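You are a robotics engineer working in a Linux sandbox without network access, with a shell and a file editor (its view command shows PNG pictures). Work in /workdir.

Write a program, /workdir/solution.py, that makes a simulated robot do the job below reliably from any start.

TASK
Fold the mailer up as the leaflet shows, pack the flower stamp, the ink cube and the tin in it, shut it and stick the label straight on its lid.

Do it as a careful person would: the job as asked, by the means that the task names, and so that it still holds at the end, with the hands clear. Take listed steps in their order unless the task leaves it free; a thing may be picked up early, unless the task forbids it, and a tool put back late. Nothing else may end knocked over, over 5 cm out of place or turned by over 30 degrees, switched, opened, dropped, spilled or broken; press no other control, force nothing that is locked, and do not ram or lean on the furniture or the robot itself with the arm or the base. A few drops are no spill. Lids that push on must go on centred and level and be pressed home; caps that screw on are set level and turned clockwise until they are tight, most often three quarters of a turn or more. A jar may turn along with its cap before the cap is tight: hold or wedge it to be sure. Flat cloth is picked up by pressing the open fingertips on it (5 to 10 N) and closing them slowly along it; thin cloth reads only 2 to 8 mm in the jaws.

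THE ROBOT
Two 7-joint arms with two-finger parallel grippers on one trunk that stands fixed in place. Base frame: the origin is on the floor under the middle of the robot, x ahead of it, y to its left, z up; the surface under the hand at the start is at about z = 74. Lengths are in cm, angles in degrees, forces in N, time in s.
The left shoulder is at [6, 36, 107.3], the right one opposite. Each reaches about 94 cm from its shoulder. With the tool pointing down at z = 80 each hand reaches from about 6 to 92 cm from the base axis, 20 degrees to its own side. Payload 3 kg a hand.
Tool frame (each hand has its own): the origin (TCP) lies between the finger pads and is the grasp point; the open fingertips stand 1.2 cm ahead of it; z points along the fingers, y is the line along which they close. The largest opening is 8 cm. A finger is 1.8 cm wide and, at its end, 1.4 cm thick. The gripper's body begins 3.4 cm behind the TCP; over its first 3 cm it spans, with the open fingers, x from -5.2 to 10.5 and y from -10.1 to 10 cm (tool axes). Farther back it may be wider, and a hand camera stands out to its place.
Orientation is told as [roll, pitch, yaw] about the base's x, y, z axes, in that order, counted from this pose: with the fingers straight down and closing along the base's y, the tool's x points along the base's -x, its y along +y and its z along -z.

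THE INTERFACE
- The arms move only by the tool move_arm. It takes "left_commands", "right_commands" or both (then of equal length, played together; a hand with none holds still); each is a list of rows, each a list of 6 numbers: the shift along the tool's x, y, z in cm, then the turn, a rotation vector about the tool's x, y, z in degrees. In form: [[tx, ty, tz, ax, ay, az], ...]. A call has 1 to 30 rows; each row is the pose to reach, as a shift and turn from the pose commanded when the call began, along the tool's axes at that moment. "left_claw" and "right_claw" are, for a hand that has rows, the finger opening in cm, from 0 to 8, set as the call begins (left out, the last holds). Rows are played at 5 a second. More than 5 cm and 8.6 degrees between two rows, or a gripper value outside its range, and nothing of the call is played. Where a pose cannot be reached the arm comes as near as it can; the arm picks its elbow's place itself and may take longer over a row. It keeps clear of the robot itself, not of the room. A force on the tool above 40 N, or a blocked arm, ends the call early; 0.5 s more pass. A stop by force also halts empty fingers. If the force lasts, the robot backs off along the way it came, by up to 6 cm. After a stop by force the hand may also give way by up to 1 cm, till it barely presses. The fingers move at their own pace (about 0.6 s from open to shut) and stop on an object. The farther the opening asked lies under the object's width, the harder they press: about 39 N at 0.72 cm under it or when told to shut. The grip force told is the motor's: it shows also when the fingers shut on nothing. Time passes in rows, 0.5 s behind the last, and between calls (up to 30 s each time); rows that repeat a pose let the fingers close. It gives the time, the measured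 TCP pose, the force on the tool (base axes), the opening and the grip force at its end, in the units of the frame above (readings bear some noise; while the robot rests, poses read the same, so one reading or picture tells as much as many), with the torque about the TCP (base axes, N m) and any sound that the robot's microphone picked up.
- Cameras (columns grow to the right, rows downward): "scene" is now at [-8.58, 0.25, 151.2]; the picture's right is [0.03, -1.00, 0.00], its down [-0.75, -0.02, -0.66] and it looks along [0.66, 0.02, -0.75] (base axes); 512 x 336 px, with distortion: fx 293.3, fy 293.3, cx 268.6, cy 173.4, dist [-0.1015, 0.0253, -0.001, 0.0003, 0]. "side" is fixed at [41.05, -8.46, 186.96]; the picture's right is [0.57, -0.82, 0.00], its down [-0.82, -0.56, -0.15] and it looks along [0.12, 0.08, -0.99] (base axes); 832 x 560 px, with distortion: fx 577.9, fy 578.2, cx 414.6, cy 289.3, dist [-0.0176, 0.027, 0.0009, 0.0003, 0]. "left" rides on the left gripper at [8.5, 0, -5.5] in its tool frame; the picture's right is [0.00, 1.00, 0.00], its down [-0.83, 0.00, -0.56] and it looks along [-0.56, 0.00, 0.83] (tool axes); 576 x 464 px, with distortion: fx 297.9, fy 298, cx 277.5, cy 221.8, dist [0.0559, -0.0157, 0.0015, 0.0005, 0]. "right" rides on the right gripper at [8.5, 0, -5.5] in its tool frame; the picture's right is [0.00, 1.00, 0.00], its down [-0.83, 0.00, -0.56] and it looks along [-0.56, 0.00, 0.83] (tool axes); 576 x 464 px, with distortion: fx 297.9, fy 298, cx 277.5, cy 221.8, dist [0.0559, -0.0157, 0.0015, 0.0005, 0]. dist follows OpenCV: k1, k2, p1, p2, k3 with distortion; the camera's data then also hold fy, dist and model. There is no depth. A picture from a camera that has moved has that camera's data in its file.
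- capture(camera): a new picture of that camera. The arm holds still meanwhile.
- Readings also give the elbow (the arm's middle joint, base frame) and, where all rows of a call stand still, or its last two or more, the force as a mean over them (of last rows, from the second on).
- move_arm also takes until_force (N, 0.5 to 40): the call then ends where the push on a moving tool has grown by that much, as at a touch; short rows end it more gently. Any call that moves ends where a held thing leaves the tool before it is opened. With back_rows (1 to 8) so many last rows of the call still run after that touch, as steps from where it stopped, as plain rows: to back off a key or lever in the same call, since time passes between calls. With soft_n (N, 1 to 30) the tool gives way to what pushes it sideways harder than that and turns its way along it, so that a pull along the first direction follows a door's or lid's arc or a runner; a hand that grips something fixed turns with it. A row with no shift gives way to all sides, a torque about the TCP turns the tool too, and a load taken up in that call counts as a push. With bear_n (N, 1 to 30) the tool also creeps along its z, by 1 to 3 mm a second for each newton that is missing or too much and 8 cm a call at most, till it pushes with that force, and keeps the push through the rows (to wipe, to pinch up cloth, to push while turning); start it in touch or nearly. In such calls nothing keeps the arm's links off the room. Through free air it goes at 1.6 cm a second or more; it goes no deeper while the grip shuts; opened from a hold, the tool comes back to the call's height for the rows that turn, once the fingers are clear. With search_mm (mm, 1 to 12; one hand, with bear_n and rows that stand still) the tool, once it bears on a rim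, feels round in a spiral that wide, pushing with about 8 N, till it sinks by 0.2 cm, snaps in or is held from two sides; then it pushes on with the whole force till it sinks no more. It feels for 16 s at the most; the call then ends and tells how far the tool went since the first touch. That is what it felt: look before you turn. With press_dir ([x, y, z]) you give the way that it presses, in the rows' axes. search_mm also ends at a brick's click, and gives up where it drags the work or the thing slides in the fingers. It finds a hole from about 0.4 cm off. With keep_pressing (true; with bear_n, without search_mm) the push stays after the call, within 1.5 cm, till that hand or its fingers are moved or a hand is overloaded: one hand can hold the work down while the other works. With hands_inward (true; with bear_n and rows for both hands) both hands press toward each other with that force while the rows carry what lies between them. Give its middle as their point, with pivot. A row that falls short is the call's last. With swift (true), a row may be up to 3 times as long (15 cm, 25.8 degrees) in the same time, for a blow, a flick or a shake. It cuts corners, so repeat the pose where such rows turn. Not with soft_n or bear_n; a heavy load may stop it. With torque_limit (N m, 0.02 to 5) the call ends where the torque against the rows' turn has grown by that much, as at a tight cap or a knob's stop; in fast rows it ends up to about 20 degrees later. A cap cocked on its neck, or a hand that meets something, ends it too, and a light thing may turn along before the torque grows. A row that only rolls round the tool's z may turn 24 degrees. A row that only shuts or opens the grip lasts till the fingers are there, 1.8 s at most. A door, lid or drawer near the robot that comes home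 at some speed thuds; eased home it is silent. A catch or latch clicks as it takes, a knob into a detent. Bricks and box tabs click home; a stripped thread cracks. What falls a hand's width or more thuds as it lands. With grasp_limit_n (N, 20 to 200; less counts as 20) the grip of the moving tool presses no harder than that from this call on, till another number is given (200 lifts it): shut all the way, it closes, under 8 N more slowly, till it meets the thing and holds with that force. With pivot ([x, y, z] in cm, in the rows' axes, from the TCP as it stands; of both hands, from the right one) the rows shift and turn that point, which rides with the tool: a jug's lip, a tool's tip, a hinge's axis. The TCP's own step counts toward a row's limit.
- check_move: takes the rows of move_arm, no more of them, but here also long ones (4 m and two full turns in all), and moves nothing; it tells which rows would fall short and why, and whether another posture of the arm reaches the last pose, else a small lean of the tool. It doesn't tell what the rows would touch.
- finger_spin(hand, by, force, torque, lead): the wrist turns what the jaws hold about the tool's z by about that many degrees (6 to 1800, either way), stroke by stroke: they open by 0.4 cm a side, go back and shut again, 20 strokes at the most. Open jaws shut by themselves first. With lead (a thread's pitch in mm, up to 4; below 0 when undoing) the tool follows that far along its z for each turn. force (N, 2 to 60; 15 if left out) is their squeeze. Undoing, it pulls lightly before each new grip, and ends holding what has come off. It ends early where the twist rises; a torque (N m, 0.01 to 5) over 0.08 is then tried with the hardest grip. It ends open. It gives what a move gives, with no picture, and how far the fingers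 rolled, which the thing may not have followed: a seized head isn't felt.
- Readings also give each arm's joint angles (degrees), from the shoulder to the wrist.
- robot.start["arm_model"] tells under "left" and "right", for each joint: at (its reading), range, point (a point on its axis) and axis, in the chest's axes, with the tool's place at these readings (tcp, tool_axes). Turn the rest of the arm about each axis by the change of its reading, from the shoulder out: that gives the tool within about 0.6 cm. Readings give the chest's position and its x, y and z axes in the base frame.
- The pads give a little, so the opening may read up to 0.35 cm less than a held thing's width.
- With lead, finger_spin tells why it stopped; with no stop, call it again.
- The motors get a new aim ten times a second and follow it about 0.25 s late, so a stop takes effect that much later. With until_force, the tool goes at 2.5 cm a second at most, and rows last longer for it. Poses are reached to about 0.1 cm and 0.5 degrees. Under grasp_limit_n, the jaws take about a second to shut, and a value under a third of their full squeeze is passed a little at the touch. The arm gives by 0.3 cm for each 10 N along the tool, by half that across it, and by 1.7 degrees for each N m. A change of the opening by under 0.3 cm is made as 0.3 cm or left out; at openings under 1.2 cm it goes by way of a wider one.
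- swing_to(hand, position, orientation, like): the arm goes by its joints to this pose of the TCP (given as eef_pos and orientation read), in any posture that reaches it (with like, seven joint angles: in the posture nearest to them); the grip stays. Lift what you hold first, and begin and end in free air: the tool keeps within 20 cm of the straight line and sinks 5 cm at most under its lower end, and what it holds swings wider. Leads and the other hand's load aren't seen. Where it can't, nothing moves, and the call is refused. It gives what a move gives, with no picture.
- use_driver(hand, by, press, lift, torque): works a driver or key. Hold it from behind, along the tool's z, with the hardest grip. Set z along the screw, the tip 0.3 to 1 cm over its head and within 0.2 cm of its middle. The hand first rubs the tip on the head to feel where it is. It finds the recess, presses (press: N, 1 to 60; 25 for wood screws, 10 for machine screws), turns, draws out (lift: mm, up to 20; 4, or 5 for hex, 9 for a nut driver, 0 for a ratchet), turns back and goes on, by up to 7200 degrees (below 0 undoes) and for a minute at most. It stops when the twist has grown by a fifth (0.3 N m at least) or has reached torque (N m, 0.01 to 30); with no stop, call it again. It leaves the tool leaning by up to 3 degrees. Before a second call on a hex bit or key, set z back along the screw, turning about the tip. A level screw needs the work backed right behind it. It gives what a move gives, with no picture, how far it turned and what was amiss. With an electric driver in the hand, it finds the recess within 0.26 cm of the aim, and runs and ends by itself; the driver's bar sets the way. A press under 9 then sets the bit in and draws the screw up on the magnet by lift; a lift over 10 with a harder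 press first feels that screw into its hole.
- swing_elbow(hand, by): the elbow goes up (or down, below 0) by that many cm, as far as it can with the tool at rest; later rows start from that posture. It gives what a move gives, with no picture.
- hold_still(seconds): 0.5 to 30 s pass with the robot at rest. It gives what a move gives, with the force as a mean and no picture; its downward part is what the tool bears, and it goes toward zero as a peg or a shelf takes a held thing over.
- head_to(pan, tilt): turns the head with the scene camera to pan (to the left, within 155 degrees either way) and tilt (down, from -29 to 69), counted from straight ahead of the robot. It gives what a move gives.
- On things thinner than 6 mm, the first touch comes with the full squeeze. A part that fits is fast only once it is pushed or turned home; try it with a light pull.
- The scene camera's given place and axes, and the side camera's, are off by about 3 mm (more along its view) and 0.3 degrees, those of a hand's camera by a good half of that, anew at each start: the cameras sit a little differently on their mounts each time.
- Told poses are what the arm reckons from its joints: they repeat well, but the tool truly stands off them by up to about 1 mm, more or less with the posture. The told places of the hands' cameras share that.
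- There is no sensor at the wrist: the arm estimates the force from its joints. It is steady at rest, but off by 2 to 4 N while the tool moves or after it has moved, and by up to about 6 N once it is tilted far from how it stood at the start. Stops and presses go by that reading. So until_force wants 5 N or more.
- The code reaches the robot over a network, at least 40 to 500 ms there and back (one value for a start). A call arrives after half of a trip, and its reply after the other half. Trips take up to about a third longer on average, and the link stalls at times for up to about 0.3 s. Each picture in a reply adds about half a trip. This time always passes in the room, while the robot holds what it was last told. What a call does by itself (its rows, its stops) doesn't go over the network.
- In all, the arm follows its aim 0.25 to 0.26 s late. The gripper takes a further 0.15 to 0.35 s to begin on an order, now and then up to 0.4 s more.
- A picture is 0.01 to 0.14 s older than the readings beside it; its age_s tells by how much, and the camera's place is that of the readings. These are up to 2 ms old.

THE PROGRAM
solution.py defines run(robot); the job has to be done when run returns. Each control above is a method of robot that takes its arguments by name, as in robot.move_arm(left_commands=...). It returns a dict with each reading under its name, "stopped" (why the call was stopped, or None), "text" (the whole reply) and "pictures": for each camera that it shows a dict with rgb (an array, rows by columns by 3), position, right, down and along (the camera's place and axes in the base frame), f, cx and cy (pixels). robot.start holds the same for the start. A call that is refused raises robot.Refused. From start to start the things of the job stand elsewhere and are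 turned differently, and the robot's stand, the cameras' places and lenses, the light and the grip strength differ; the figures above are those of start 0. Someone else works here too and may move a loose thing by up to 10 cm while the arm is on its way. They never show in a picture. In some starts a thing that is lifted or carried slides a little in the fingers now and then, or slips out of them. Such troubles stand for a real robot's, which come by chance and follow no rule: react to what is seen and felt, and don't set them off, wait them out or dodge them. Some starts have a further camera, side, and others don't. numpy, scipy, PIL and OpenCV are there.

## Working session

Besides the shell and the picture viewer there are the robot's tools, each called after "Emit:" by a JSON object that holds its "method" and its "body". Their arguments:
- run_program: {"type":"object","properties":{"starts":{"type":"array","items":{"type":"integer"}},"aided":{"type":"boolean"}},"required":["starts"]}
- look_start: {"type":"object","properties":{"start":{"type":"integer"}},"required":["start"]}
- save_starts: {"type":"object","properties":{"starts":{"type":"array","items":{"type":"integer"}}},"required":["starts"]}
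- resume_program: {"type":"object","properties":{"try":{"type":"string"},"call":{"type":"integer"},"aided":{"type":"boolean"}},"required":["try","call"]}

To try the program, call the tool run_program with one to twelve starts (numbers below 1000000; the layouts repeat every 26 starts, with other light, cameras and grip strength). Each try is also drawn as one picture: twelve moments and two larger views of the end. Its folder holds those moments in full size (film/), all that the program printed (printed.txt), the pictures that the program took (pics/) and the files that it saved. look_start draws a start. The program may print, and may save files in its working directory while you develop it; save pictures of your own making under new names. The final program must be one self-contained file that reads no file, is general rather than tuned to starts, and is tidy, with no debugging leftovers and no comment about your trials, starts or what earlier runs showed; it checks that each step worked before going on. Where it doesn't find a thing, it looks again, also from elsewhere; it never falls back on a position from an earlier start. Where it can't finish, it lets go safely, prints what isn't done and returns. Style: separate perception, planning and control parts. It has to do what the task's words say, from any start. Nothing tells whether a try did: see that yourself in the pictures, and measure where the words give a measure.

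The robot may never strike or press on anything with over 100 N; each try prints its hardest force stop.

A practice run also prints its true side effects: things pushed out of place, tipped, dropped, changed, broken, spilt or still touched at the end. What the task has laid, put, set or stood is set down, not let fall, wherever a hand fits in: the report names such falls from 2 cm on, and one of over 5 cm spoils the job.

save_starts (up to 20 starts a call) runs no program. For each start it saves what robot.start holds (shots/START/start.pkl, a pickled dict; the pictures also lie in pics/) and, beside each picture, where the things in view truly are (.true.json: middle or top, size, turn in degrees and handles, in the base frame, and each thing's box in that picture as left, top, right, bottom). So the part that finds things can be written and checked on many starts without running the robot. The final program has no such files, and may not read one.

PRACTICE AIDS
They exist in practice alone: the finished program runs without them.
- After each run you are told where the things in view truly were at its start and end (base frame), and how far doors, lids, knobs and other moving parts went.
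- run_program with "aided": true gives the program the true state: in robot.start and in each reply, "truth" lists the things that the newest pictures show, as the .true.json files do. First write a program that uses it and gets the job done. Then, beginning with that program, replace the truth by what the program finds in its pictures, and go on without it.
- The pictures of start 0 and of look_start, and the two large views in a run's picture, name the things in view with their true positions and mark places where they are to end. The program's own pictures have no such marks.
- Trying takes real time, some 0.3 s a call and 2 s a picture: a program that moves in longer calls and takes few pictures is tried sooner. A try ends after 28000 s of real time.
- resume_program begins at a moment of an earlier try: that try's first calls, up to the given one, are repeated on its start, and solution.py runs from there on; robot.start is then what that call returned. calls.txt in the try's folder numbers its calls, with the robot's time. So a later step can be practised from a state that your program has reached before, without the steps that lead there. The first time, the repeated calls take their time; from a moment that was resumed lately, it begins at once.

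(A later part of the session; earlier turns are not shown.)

```bash
cd /workdir && W=200 ./T 52 0 200 "place_blank" | grep -v -E "look|rocked|B88|B120|half|raised| 60 | 30:| 60:| 88:" | cut -c1-175; grep -E "edge beyond|front over|to front|36:" runs/052_start{0,25,22}/log.txt | sed 's/  */ /g; s/.*_start//' | cut -c1-200
```

```text
--- 52/0
== place_blank call 21
49 to pinch: f~59 b~0 (57.5,-1.6,0.1 -125 0) 
60 pinched: (55.4,-0.4,0.2 -125 0) F=90 | r p=[4.96 -5.85 5. ] F=[0.7 -0.1 -0.1] w=0.16
64 placed: (46.0,-3.1,0.1 -90 0) F=90
77 pressed: (46.0,-3.1,0.2 -90 1) F=89
90 over: (54.3,-3.2,5.5 -89 113) F=12 B=112 | r p=[4.99 13.44 14.89] F=[1.2 -0.3 1.3] w=0.16 H=11
96 unpressed: (52.7,-3.2,6.1 -90 77) F=40 B=75
99 down: (46.0,-3.1,0.2 -90 1) F=89 B=50
102 open: (47.5,-2.9,0.1 -89 0) F=42 B=52
103 free: (47.5,-2.9,0.1 -89 0) F=42 B=52
117 to deep front: (47.5,-2.9,0.1 -89 0) F=42 B=52
134 deep front: (47.8,-2.9,0.1 -88 0) F=146 B=52 Lfe=-10 Rfe=-10 | r p=[4.06 -6.87 4.33] F=[-0.4 0.2 3.4] w=7.98 H=27
137 front done: (47.8,-2.9,0.1 -88 0) F=86 B=52
137 to deep back: (47.8,-2.9,0.1 -88 0) F=86 B=52
147 behind: f~85 (47.8,-2.9,0.1 -88 0) B=83 lid=2 | r p=[3.05 9.61 21.05] F=[2.4 2. -1.9] w=0.0 H=27
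160 deep back: (47.7,-2.9,0.1 -89 0) F=86 B=146 Lbe=-11 Rbe=-11 | r p=[2.91 2.64 4.3 ] F=[0.8 1.4 1.8] w=0.0 H=26
163 back done: f~83 (47.7,-2.9,0.1 -89 0) B=84
169 away: (47.7,-2.9,0.1 -89 0) F=86 B=84
187 at back ear: f~83 b~85 (47.7,-2.9,0.1 -88 0) | l p=[-13.77 4.63 3.22] F=[1.1 -1.8 -0.5] w=5.98 H=29
200 deep back ear: (47.7,-2.9,0.1 -88 0) F=86 B=72 Lbe=152 | l p=[-2.2 2.03 4.14] F=[0.2 -1.2 0.8] w=5.98 H=28
203 back ear back: f~83 b~73 (47.7,-2.9,0.1 -88 0) Lbe=90 | l p=[-10.06 -0.38 4.15] F=[-0.1 -2.7 -0.1] w=5.98 H=28
208 at front ear: b~73 (47.7,-2.9,0.1 -88 0) F=86 Lbe=90 | l p=[-10.13 -6.58 4.12] F=[0.7 -1.3 1.8] w=5.98 H=29
220 deep front ear: (47.7,-2.9,0.1 -88 0) F=78 B=72 Lfe=153 Lbe=90 | l p=[-2.06 -2.86 4.41] F=[-1.2 0.2 -0.8] w=5.98 H=28
224 front ear back: b~73 (47.7,-2.9,0.1 -88 0) F=78 Lfe=90 Lbe=90 | l p=[-7.42 -1.94 4.08] F=[0.9 -0.5 0.7] w=5.98 H=28
226 ears done: b~73 (47.7,-2.9,0.1 -88 0) F=78 Lfe=90 Lbe=90
235 back righted: f~76 b~85 (47.7,-2.9,0.1 -88 0) Lbe=90 | l p=[-17.42 4.29 14.55] F=[-0.3 -1.8 0.5] w=7.98 H=28
242 front righted: b~83 (47.8,-2.9,0.1 -89 0) F=86 Lfe=90 Lbe=90 | l p=[-4.02 -8.34 11.21] F=[0.4 -0.5 -1.4] w=5.98 H=26
256 edge beyond 0.13 floor 0.04: f~87 b~81 (47.7,-2.9,0.1 -89 0) Lfe=90 | l p=[-22.62 -0.95 1.28] F=[-0.8 0. -1.3] w=0.0 H=27
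260 36: f~87 b~83 (47.8,-3.0,0.1 -89 0) Lt=13 Li=21 Lfe=90 Lbe=90 | l p=[-21.46 -0.97 4.78] F=[-7.6 -0.7 3.5] w=0.0 H=27
260 holder: f~87 b~83 (47.8,-3.0,0.1 -89 0) Lt=13 Li=21 Lfe=90 Lbe=90 | r p=[17.88 -0.76 1.55] F=[1.7 -4.4 26.9] w=5.54
266 over: f~87 b~83 (47.8,-3.0,0.1 -89 0) Lt=9 Li=123 Lfe=90 Lbe=89 | l p=[-13.25 -0.93 5.16] F=[-0.3 0.2 0.7] w=0.0 H=27
268 inner up: f~87 b~83 (47.8,-3.0,0.1 -89 0) Li=68 Lfe=90 | l p=[-18.24 -1.01 9.53] F=[-1.5 0.2 0.3] w=0.0 H=26
276 pinched: f~87 b~83 (47.8,-2.9,0.1 -89 0) Li=89 Lfe=90 Lbe=89 | l p=[-15.24 -0.99 5.63] F=[-1.7 -2.7 6.1] w=0.16 H=27
289 opened: f~87 b~81 (47.8,-2.9,0.1 -89 0) Li=53 Lfe=90 Lbe=89 | l p=[-7.32 -0.96 12.08] F=[-0.6 0.6 -0.7] w=4.81 H=27
291 free: f~87 b~81 (47.8,-2.9,0.1 -89 0) Lo=45 Li=53 Lfe=90 | l p=[-17.46 -0.93 13.34] F=[0.2 -0.6 0.5] w=4.81 H=28
300 upright: (47.8,-2.9,0.1 -89 0) F=86 Lo=89 Lt=6 Li=105 Lfe=90 Lbe=90 | l p=[-6.18 -0.95 6.26] F=[0.2 0.3 -1. ] w=5.11 H=27
301 down: (47.8,-2.9,0.1 -89 0) F=86 Lo=90 Lt=8 Li=114 Lfe=90 Lbe=90 | l p=[-6.11 -0.94 5.1 ] F=[0.5 -1. 1.8] w=5.11 H=27
 >> 309.9 ['stopped in row 1 (left hand): the held thing left the tool; the commanded pose is now the measured one']
312 rolled: f~87 b~83 (47.8,-2.9,0.1 -89 0) Lo=90 Lt=50 Li=126 Lfe=90 Lbe=90 | l p=[-8.23 -0.99 3.58] F=[0.9 0.6 -0.1] w=0.85 H=28
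316 pressed: f~87 b~81 (47.8,-2.9,0.1 -89 0) Lo=90 Lt=74 Li=103 Lfe=90 Lbe=90 | l p=[-8.24 -0.95 3.09] F=[-1.8 -2.9 18.8] w=0.9 H=27
 >> 322.1 ['heard: click, click']
327 squeezed: f~87 b~87 (47.9,-2.9,0.1 -89 0) Lo=90 Lt=90 Li=90 Lfe=90 Lbe=90 | l p=[-8.33 -0.94 2.99] F=[-2. -3.5 14.1] w=0.62 H=27
332 released: f~89 (47.8,-2.9,0.1 -89 0) Lo=90 Lt=89 Li=90 Lfe=90 Lbe=90 | l p=[-8.32 -1.01 11.44] F=[0.3 -1.4 0.1] w=3.01 H=27
== move_over call 122
340 wall taken: (47.8,-3.0,0.1 -89 0) F=87 B=87 Lo=90 Lt=89 Li=91 Lfe=90 Lbe=90 | l p=[-8.31 -0.9 5.78] F=[0.4 0.2 1.5] w=0.6
346 slid: (45.8,4.0,0.1 -90 0) F=87 B=87 Lo=90 Lt=88 Li=92 Lfe=90 Lbe=90 | l p=[-8.32 -0.9 11.77] F=[0.4 -1.5 0.9] w=4.0
355 wall held: (45.8,4.0,0.1 -90 0) F=87 B=87 Lo=90 Lt=94 Li=87 Lfe=90 Lbe=90 | l p=[-8.31 -3.69 7.89] F=[1.6 -6.1 23.1] w=0.0
359 at back ear: b~87 (45.8,4.0,0.1 -90 0) F=87 Lo=90 Lt=96 Li=84 Lfe=90 Lbe=90 | r p=[13.82 4.62 3.17] F=[-0.4 1. 0.9] w=6.03 H=23
372 deep back ear: (45.9,4.0,0.1 -90 0) F=87 B=86 lid=-4 Lo=90 Lt=96 Li=84 Lfe=90 Lbe=90 Rbe=157 | r p=[2.19 2.07 4.13] F=[-2.7 -2.1 2.4] w=6.03 H=23
375 back ear back: f~85 (45.9,4.0,0.1 -90 0) Lo=90 Lt=96 Li=84 Lfe=90 Lbe=90 Rbe=92 | r p=[10.13 -0.31 4.16] F=[-0.7 -1.3 3.9] w=6.03 H=25
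380 at front ear: (45.9,4.0,0.1 -90 0) F=87 Lo=90 Lt=96 Li=84 Lfe=90 Lbe=90 Rbe=92 | r p=[10.11 -6.55 4.07] F=[-0.8 0.1 1.1] w=6.03 H=23
393 deep front ear: (45.9,4.0,0.1 -90 0) F=88 B=87 Lo=90 Lt=96 Li=84 Lfe=90 Lbe=90 Rfe=159 Rbe=92 | r p=[2.01 -2.88 4.37] F=[-0.9 0.2 1.3] w=6.03 H=23
395 front ear back: (45.9,4.0,0.1 -90 0) F=88 Lo=90 Lt=96 Li=84 Lfe=90 Lbe=90 Rfe=94 Rbe=92 | r p=[7.43 -1.91 4.15] F=[0.1 1.8 1.4] w=6.03 H=25
397 ears done: (45.9,4.0,0.1 -90 0) F=88 Lo=90 Lt=96 Li=84 Lfe=90 Lbe=90 Rfe=94 Rbe=92
410 edge beyond 0.35 floor 0.07: (45.9,4.0,0.1 -90 0) F=88 Lo=90 Lt=96 Li=84 Lfe=90 Lbe=90 | r p=[22.4 -0.99 1.29] F=[1.3 2.3 0.1] w=0.0 H=25
 >> 411.1 ['stopped in row 4 (right hand): the force on the tool passed its limit at 40 N (the readings are from after the stop); the commanded pose is now the measured one']
== end call 149
0/log.txt:7 to front: f~0 b~0 (57.5,-1.6,0.1 -125 0) 
0/log.txt:28 edge beyond -0.16 floor 0.04: (57.5,-1.6,0.1 -125 0) | l p=[ -4.98 -13.03 1.34] F=[ 0.2 -1.8 0.5] w=0.0 H=28 q=[ 26 30 3 132 -6 17 1]
0/log.txt:32 36: (57.6,-1.6,0.1 -125 0) F=33 | l p=[ -5.12 -11.92 4.55] F=[-2. -7.9 3.1] w=0.0 H=28 q=[ 25 26 5 131 -5 22 0]
0/log.txt:40 front over: (57.6,-1.6,0.1 -125 0) F=104 | l p=[-5.32 -5.99 5.47] F=[-0.5 -2.1 1.7] w=0.0 H=28 q=[ 4 33 25 126 11 12 -21]
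0/log.txt:256 edge beyond 0.13 floor 0.04: f~87 b~81 (47.7,-2.9,0.1 -89 0) Lfe=90 | l p=[-22.62 -0.95 1.28] F=[-0.8 0. -1.3] w=0.0 H=27 q=[ 9 25 8 145 -21 10 40]
0/log.txt:260 36: f~87 b~83 (47.8,-3.0,0.1 -89 0) Lt=13 Li=21 Lfe=90 Lbe=90 | l p=[-21.46 -0.97 4.78] F=[-7.6 -0.7 3.5] w=0.0 H=27 q=[ 6 19 13 147 -17 14 38]
0/log.txt:410 edge beyond 0.35 floor 0.07: (45.9,4.0,0.1 -90 0) F=88 Lo=90 Lt=96 Li=84 Lfe=90 Lbe=90 | r p=[22.4 -0.99 1.29] F=[1.3 2.3 0.1] w=0.0 H=25 q=[ -1 26 17 145 -41 12 55]
25/log.txt:6 to front: f~0 b~0 (50.1,-3.6,0.1 -84 0) 
25/log.txt:25 edge beyond -0.16 floor 0.03: (50.1,-3.6,0.1 -84 0) | r p=[ 5.01 -13.03 1.27] F=[-1.8 -1.3 -0.7] w=0.0 H=28 q=[ 22 23 10 149 -30 8 56]
25/log.txt:29 36: (50.2,-3.6,0.1 -83 0) F=33 | r p=[ 5.04 -11.87 4.59] F=[-0.5 -6.4 -1.2] w=0.0 H=27 q=[ 14 18 18 149 -24 14 49]
25/log.txt:36 front over: (50.3,-3.6,0.1 -83 0) F=104 | r p=[ 5.35 -5.74 5.59] F=[-2.1 -3.6 1.5] w=0.0 H=27 q=[-12 27 38 146 -9 4 24]
25/log.txt:225 edge beyond 0.48 floor 0.07: f~83 b~85 (47.8,-3.0,0.1 -88 0) Lfe=90 | l p=[-22.27 -1.01 1.3 ] F=[-1.2 0. -0.2] w=0.0 H=28 q=[ 15 24 4 146 -11 9 32]
22/log.txt:6 to front: f~0 b~0 (56.2,-0.7,0.1 -118 0) 
22/log.txt:26 edge beyond -0.14 floor 0.03: (56.2,-0.7,0.1 -118 0) | l p=[ -5.04 -13.01 1.28] F=[-0.6 -1.3 0.5] w=0.0 H=28 q=[ 26 28 4 136 -8 14 11]
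22/log.txt:29 36: (56.3,-0.7,0.1 -118 0) F=33 | l p=[ -5. -11.99 4.63] F=[ -0.7 -11.9 4.4] w=0.0 H=28 q=[ 25 24 6 135 -7 20 9]
22/log.txt:36 front over: (56.3,-0.7,0.1 -118 0) F=107 | l p=[-5.26 -5.85 5.45] F=[-1.6 1.2 0.8] w=0.0 H=28 q=[ 2 31 26 130 9 11 -12]
```

View /workdir/runs/052_start22/film.png

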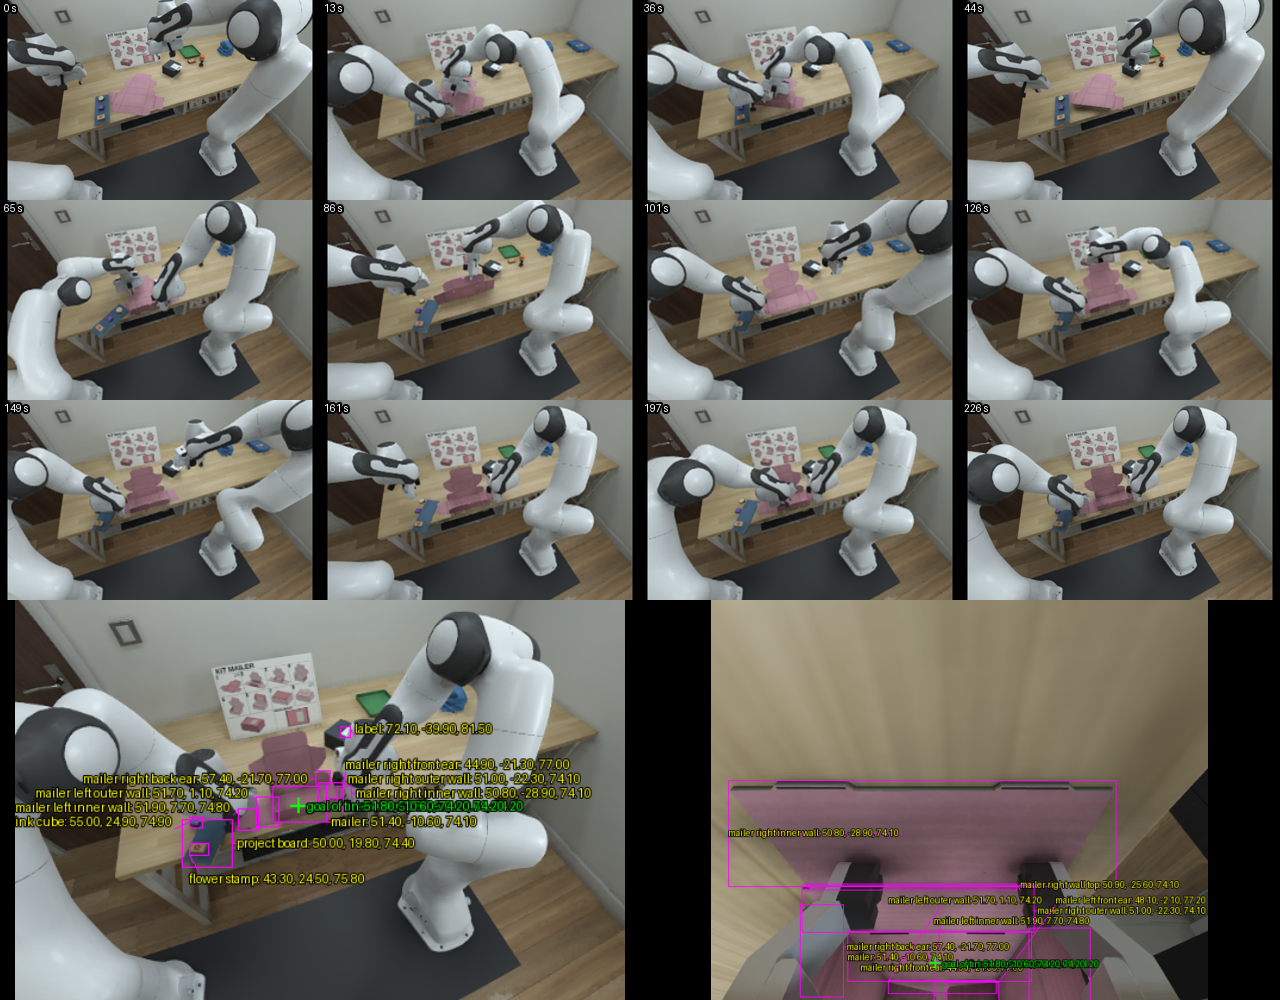

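```bash
cd /workdir && W=150 ./T 52 22 14 "place_blank"; W=230 ./T 52 6 40 "put_label" | grep -v snap;  W=200 ./T 52 18 40 "put_label" | grep -v snap
```

```text
--- 52/22
== place_blank call 21
44 to pinch: f~60 b~0 (56.2,-0.7,0.1 -118 0) 
53 pinched: (53.9,0.4,0.2 -118 0) F=90 | r p=[4.89 -5.86 4.97] F=[-0.1 0.4 -0.4] w=0.17
59 placed: (50.1,-10.1,0.3 -90 0) F=90
70 pressed: (50.0,-10.1,0.2 -90 0) F=89
72 half: (51.9,-10.3,5.0 -89 42) F=64 B=33 lid=9 Lo=-5 Lt=-2 | r p=[5.02 -1.15 13.59] F=[4.4 -4.7 0.4] w=0.17 H=11
81 over: (58.3,-10.2,5.6 -89 112) F=13 B=111 Lo=-2 Lt=-2 Li=-2 | r p=[4.95 13.32 14.98] F=[1. -1.4 0.2] w=0.17 H=11
86 unpressed: (55.9,-10.1,6.2 -90 84) F=32 B=82 Lo=-3 Li=-2
90 down: (50.0,-10.0,0.2 -90 1) F=89 B=49 Lo=2
92 open: (51.5,-10.0,0.1 -90 0) F=42 B=50 Lo=2
93 free: (51.5,-10.0,0.1 -90 0) F=42 B=50 Li=2
 look 6 err [-0. 0.32] 0.2 F=37/42 B=46/50 lid=8/-0
== first_half call 40
102 to deep front: (51.5,-10.0,0.3 -90 2) F=42 B=50 Li=6
--- 52/6
== put_label(top=0.15, lean=20) call 6
 see 5 label (array([-0.1, -0.1]), np.float64(-0.5)) 
 swung 15.2 None [23.4, 0.4, -14.9, 140.1, 127.4, 18.0, -50.1]
15 swung:lab[27.3 14.2 7.5]/0/28 None | r p=[29.96 9.13 22.4 ] F=[0.9 -0.4 2.6] w=2.62
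19 at label:lab[27.3 14.2 7.5]/0/28 None | r p=[28.96 10.94 8.46] F=[2.3 -2. 2.4] w=2.62
21 pinched:lab[27.3 14.3 8.1]/0/27 None | r p=[29.09 10.84 9.03] F=[3.3 -7.1 15.1] w=0.17
23 half peeled:lab[26.5 15.6 9.4]/27/27 None | r p=[28.23 12.41 11.51] F=[2.5 -1. 1. ] w=0.03
27 peeled:lab[26. 16.3 19.4]/43/27 None | r p=[27.54 13.62 22.3 ] F=[1.2 -0.9 1.8] w=0.03
 swung 34.0 None [-13.4, 25.0, 51.0, 128.5, -63.8, 33.9, -182.8]
35 over lid:lab[1.7 3.4 4.1]/70/-0 None | r p=[1.93 1.93 8.31] F=[1.6 0.4 3.1] w=0.03
38 3.5:lab[1.8 1.1 2.3]/30/-0 None | r p=[1.94 -1.94 4.78] F=[1.1 0.3 1.8] w=0.03
41 laid:lab[1.8 0.3 1.5]/4/-0 None | r p=[1.89 -2.8 2.76] F=[3.1 3.7 21.6] w=0.03
 >> 47.9 ['stopped in row 21 (right hand): the force on the tool passed its limit at 40 N (the readings are from after the stop); the commanded pose is now the measured one']
['run', '<module>', 'put_label', 'stick_label', 'go', 'go', 'move', '_play', " raise Trouble('a move was cut short')", '<run_path>.Trouble: a move was cut short'] [[-19.5, 47.0, 49.1, 112.5, -22.7, 52.4, -139.3], [0.7, 38.5, 36.5,
== end call 31
--- 52/18
== put_label(top=0.15, lean=20) call 6
 see 5 label (array([-0.1 , -0.05]), np.float64(-0.0)) 
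 swung 21.1 None [74.1, 58.9, -19.9, 55.0, -38.4, 66.3, 9.2]
21 swung:lab[31.8 14.6 7.5]/0/25 None | l p=[34.23 9.44 22.45] F=[3.8 1.1 5.8] w=2.63
25 at label:lab[31.8 14.6 7.5]/0/25 None | l p=[33.34 11.28 8.42] F=[3.6 -0.3 3.6] w=2.63
28 pinched:lab[31.8 14.9 8.3]/0/26 None | l p=[33.48 11.27 9.22] F=[1.2 -2.2 14. ] w=0.04
30 half peeled:lab[31. 16.1 9.4]/27/25 None | l p=[32.6 12.79 11.46] F=[3.9 -0.7 2.7] w=0.04
35 peeled:lab[30.7 17. 19.4]/42/26 None | l p=[31.99 14.11 22.18] F=[4.1 0.8 2.1] w=0.04
 swung 39.3 None [-21.9, 24.4, 57.8, 133.3, -67.6, 31.1, -6.5]
41 over lid:lab[2. 3.2 4.2]/72/-0 None | l p=[2.05 1.87 8.34] F=[2.7 1.1 2.7] w=0.04
44 3.5:lab[1.9 1. 2.4]/31/1 None | l p=[1.98 -1.99 4.78] F=[3.5 2.3 1.4] w=0.04
47 laid:lab[2. 0.3 1.6]/1/-0 None | l p=[2.07 -2.86 2.87] F=[1.3 3.9 24. ] w=0.04
 >> 54.5 ['stopped in row 30 (right hand): the force on the tool passed its limit at 40 N (the readings are from after the stop); the commanded pose is now the measured one']
['run', '<module>', 'put_label', 'stick_label', 'go', 'go', 'move', '_play', " raise Trouble('a move was cut short')", '<run_path>.Trouble: a move was cut short'] [[-7.7, 38.5, 42.4, 132.5, -99.3, 31.
== end call 32
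```

```bash
cd /workdir && ls && wc -l src/*.py && cat build && cat src/a_geo.py src/b_blank.py
```

```text
L
T
build
dev
pics
runs
shots
solution.py
src
start0
tmp
  117 src/a_geo.py
   67 src/b_blank.py
  236 src/bb_see.py
   70 src/bc_plan.py
  133 src/c_ctrl.py
   58 src/d_truth.py
  692 src/e_job.py
   15 src/z_run.py
 1388 total
#!/usr/bin/env python3
import sys; sys.path.insert(0, '/workdir/dev')
from layouts import layout
S = {None: []}; keys = [None]
for a in sys.argv[1:]:
    if a[0] == '@': keys = [int(n) for n in a[1:].split(',')]
    else:
        for k in keys: S.setdefault(k, []).extend('survey lift_front place_blank first_half left_half move_over right_half pack_all wings lid put_label'.split() if a == 'all' else [a])
C = {n: [*layout(n)['mailer']['centre'][:2], layout(n)['mailer']['yaw']] for n in S if n is not None}
open('/workdir/solution.py', 'w').write(''.join(open(f'/workdir/src/{f}.py').read() for f in 'a_geo b_blank bb_see bc_plan c_ctrl d_truth e_job z_run'.split()) + f'STAGES = {S}\nCENTRES = {C}\n')
import re
from collections import namedtuple

import numpy as np
import cv2
from scipy.spatial.transform import Rotation
import pickle, traceback  #DEV
np.set_printoptions(precision=2, suppress=True, linewidth=200)  #DEV
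_log = open('log.txt', 'w'); _print = print  #DEV
def print(*a): _print(*a, file=_log, flush=True)  #DEV


class Trouble(Exception):
    """A step could not be done."""


# ---------------------------------------------------------------------------
# Geometry
# ---------------------------------------------------------------------------

X, Y, Z = np.eye(3)
TOOL_DOWN = np.diag([-1.0, 1.0, -1.0])
OUTWARD = {'left': 1.0, 'right': -1.0}      # along the base's y
OTHER = {'left': 'right', 'right': 'left'}


def vec(*v):
    return np.array(v, float)


def unit(v):
    return np.asarray(v, float) / np.linalg.norm(v)


def turn(axis, degrees):
    return Rotation.from_rotvec(unit(axis) * np.radians(degrees)).as_matrix()


def heading(v):
    return np.degrees(np.arctan2(v[1], v[0]))


def wrapped(degrees, middle=0.0, period=360.0):
    return (degrees - middle + period / 2) % period - period / 2 + middle


def steps(a, b, most):
    """Evenly spaced values after a, up to b."""
    return np.linspace(a, b, int(np.ceil(abs(b - a) / most)) + 1)[1:]


class Pose:
    def __init__(self, p=(0, 0, 0), R=None):
        self.p = np.array(p, float)
        self.R = np.eye(3) if R is None else R

    def __matmul__(self, other):
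        if isinstance(other, Pose):
            return Pose(self.p + self.R @ other.p, self.R @ other.R)
        return np.asarray(other, float) @ self.R.T + self.p

    def inverse(self):
        return Pose(-self.R.T @ self.p, self.R.T)

    def shifted(self, v):
        return Pose(self.p + v, self.R)

    def backed(self, distance):
        return self.shifted(-distance * self.R[:, 2])

    def turned(self, point, axis, degrees):
        G = turn(axis, degrees)
        return Pose(point + G @ (self.p - point), G @ self.R)

    @property
    def yaw(self):
        return heading(self.R[:, 0])


def flat_pose(x, y, z, yaw):
    return Pose((x, y, z), turn(Z, yaw))


def tool(point, camera, lean=(0, 0), at=(0, 0, 0)):
    """Tool pose with its fingers down and its camera toward `camera`, leant by `lean` (degrees
    toward x and y) and placed so that the tool's point `at` lies on `point`."""
    R = turn(Z, heading(camera) - 180) @ TOOL_DOWN
    R = Rotation.from_rotvec(np.radians([-lean[1], lean[0], 0])).as_matrix() @ R
    return Pose(np.asarray(point, float) - R @ np.asarray(at, float), R)


def lean_and_yaw(R, hand):
    """Splits a tool's turn into a lean (rotation vector) and a yaw within that wrist's range."""
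    axis = np.cross(-Z, R[:, 2])
    size = np.linalg.norm(axis)
    lean = axis / max(size, 1e-9) * np.arctan2(size, -R[2, 2])
    upright = Rotation.from_rotvec(-lean).as_matrix() @ R @ TOOL_DOWN
    return lean, wrapped(heading(upright[:, 0]), -90 * OUTWARD[hand])


def turn_between(a, b, hand):
    """Lean and yaw at a, and their changes on the way to b."""
    (lean_a, yaw_a), (lean_b, yaw_b) = lean_and_yaw(a.R, hand), lean_and_yaw(b.R, hand)
    short_way = wrapped(yaw_b - yaw_a)
    return lean_a, yaw_a, lean_b - lean_a, short_way if abs(short_way) < 20 else yaw_b - yaw_a


def between(a, b, share, hand):
    lean, yaw, more_lean, more_yaw = turn_between(a, b, hand)
    R = Rotation.from_rotvec(lean + more_lean * share).as_matrix() @ turn(Z, yaw + more_yaw * share) @ TOOL_DOWN
    return Pose(a.p + (b.p - a.p) * share, R)


def rows_needed(a, b, hand, step, swing):
    _, _, more_lean, more_yaw = turn_between(a, b, hand)
    angle = 1.05 * np.hypot(np.degrees(np.linalg.norm(more_lean)), more_yaw)
    return max(1, int(np.ceil(max(np.linalg.norm(b.p - a.p) / step, angle / swing) - 1e-6)))


# ---------------------------------------------------------------------------
# The blank. Its frame: origin under the middle of the base, x to the right, y toward the lid.
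# ---------------------------------------------------------------------------

CARD = 0.15                 # thickness
DEPTH = 5.85                # from the middle to the front and back creases
WIDTH = 8.58                # from the middle to the side creases
HEIGHT = 6.2
SIDE_TOP = 6.37             # the top of a finished side wall
FRONT = 6.12                # the front wall's height
EAR_X, WING_X, LID_LENGTH = 8.35, 7.74, 11.46
FLAP_EDGE = 21.35
FRONT_CREASE, BACK_CREASE = vec(0, -DEPTH, CARD / 2), vec(0, DEPTH, CARD / 2)


def make_panels():
    """name -> (parent, point on the crease, axis of folding, outline on the flat blank)"""
    def mirrored(outline):
        return [(-x, y) for x, y in outline[::-1]]

    def whole(half):
        return half + mirrored(half)

    panels = {
        'base': (None, None, None, whole([(WIDTH, -DEPTH), (WIDTH, DEPTH)])),
        'front': ('base', (0, -DEPTH), (-1, 0),
                  whole([(0.5, -11.1), (0.95, -11.55), (1.05, -11.97), (EAR_X, -11.97), (EAR_X, -DEPTH)])),
        'back': ('base', (0, DEPTH), (1, 0), whole([(EAR_X, DEPTH), (EAR_X, 12.05)])),
        'lid': ('back', (0, 12.05), (1, 0), whole([(WING_X, 12.05), (WING_X, 23.51)])),
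        'tuck': ('lid', (0, 23.51), (1, 0),
                 whole([(7.38, 23.51), (7.38, 26.9), (7.1, 28.05), (6.3, 28.95), (5.1, 29.27)]))}
    ear = [(EAR_X, 5.97), (13.5, 5.97), (13.8, 6.3), (13.8, 10.2), (11.2, 11.7), (EAR_X, 11.9)]
    side = {
        'outer': ('base', WIDTH, [(WIDTH, -5.9), (14.8, -5.9), (14.8, 5.9), (WIDTH, 5.9)]),
        'top': ('outer', 14.8, [(14.8, -5.62), (15.27, -5.62), (15.27, 5.62), (14.8, 5.62)]),
        'inner': ('top', 15.27, [(15.27, -5.62), (21.35, -5.28), (21.35, 5.28), (15.27, 5.62)]),
        'front ear': ('front', EAR_X, [(x, -y) for x, y in ear[::-1]]),
        'back ear': ('back', EAR_X, ear),
        'wing': ('lid', WING_X, [(WING_X, 12.2), (9.0, 12.55), (10.5, 13.45), (12.0, 15.0), (13.2, 17.15),
                                 (13.2, 21.1), (WING_X, 23.05)])}
    for hand, sign in (('right', 1), ('left', -1)):
        for name, (parent, x, outline) in side.items():
            panels[f'{hand} {name}'] = (f'{hand} {parent}' if parent in side else parent, (sign * x, 0), (0, -sign),
                                        outline if sign > 0 else mirrored(outline))
    return panels


PANELS = make_panels()


def panel_poses(angles):
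    poses = {'base': Pose()}
    for name, (parent, point, axis, _) in PANELS.items():
        if parent:
            poses[name] = poses[parent] @ Pose().turned(vec(*point, CARD / 2), vec(*axis, 0), angles.get(name, 0.0))
    return poses


def panel_outlines(angles):
    return {name: pose @ [(x, y, CARD / 2) for x, y in PANELS[name][3]] for name, pose in panel_poses(angles).items()}


def on_panel(angles, name, x, y, inside=0.0):
    """Where a point of the flat blank, `inside` over a panel's middle plane, is with these folds."""
    return panel_poses(angles)[name] @ vec(x, y, CARD / 2 + inside)
```

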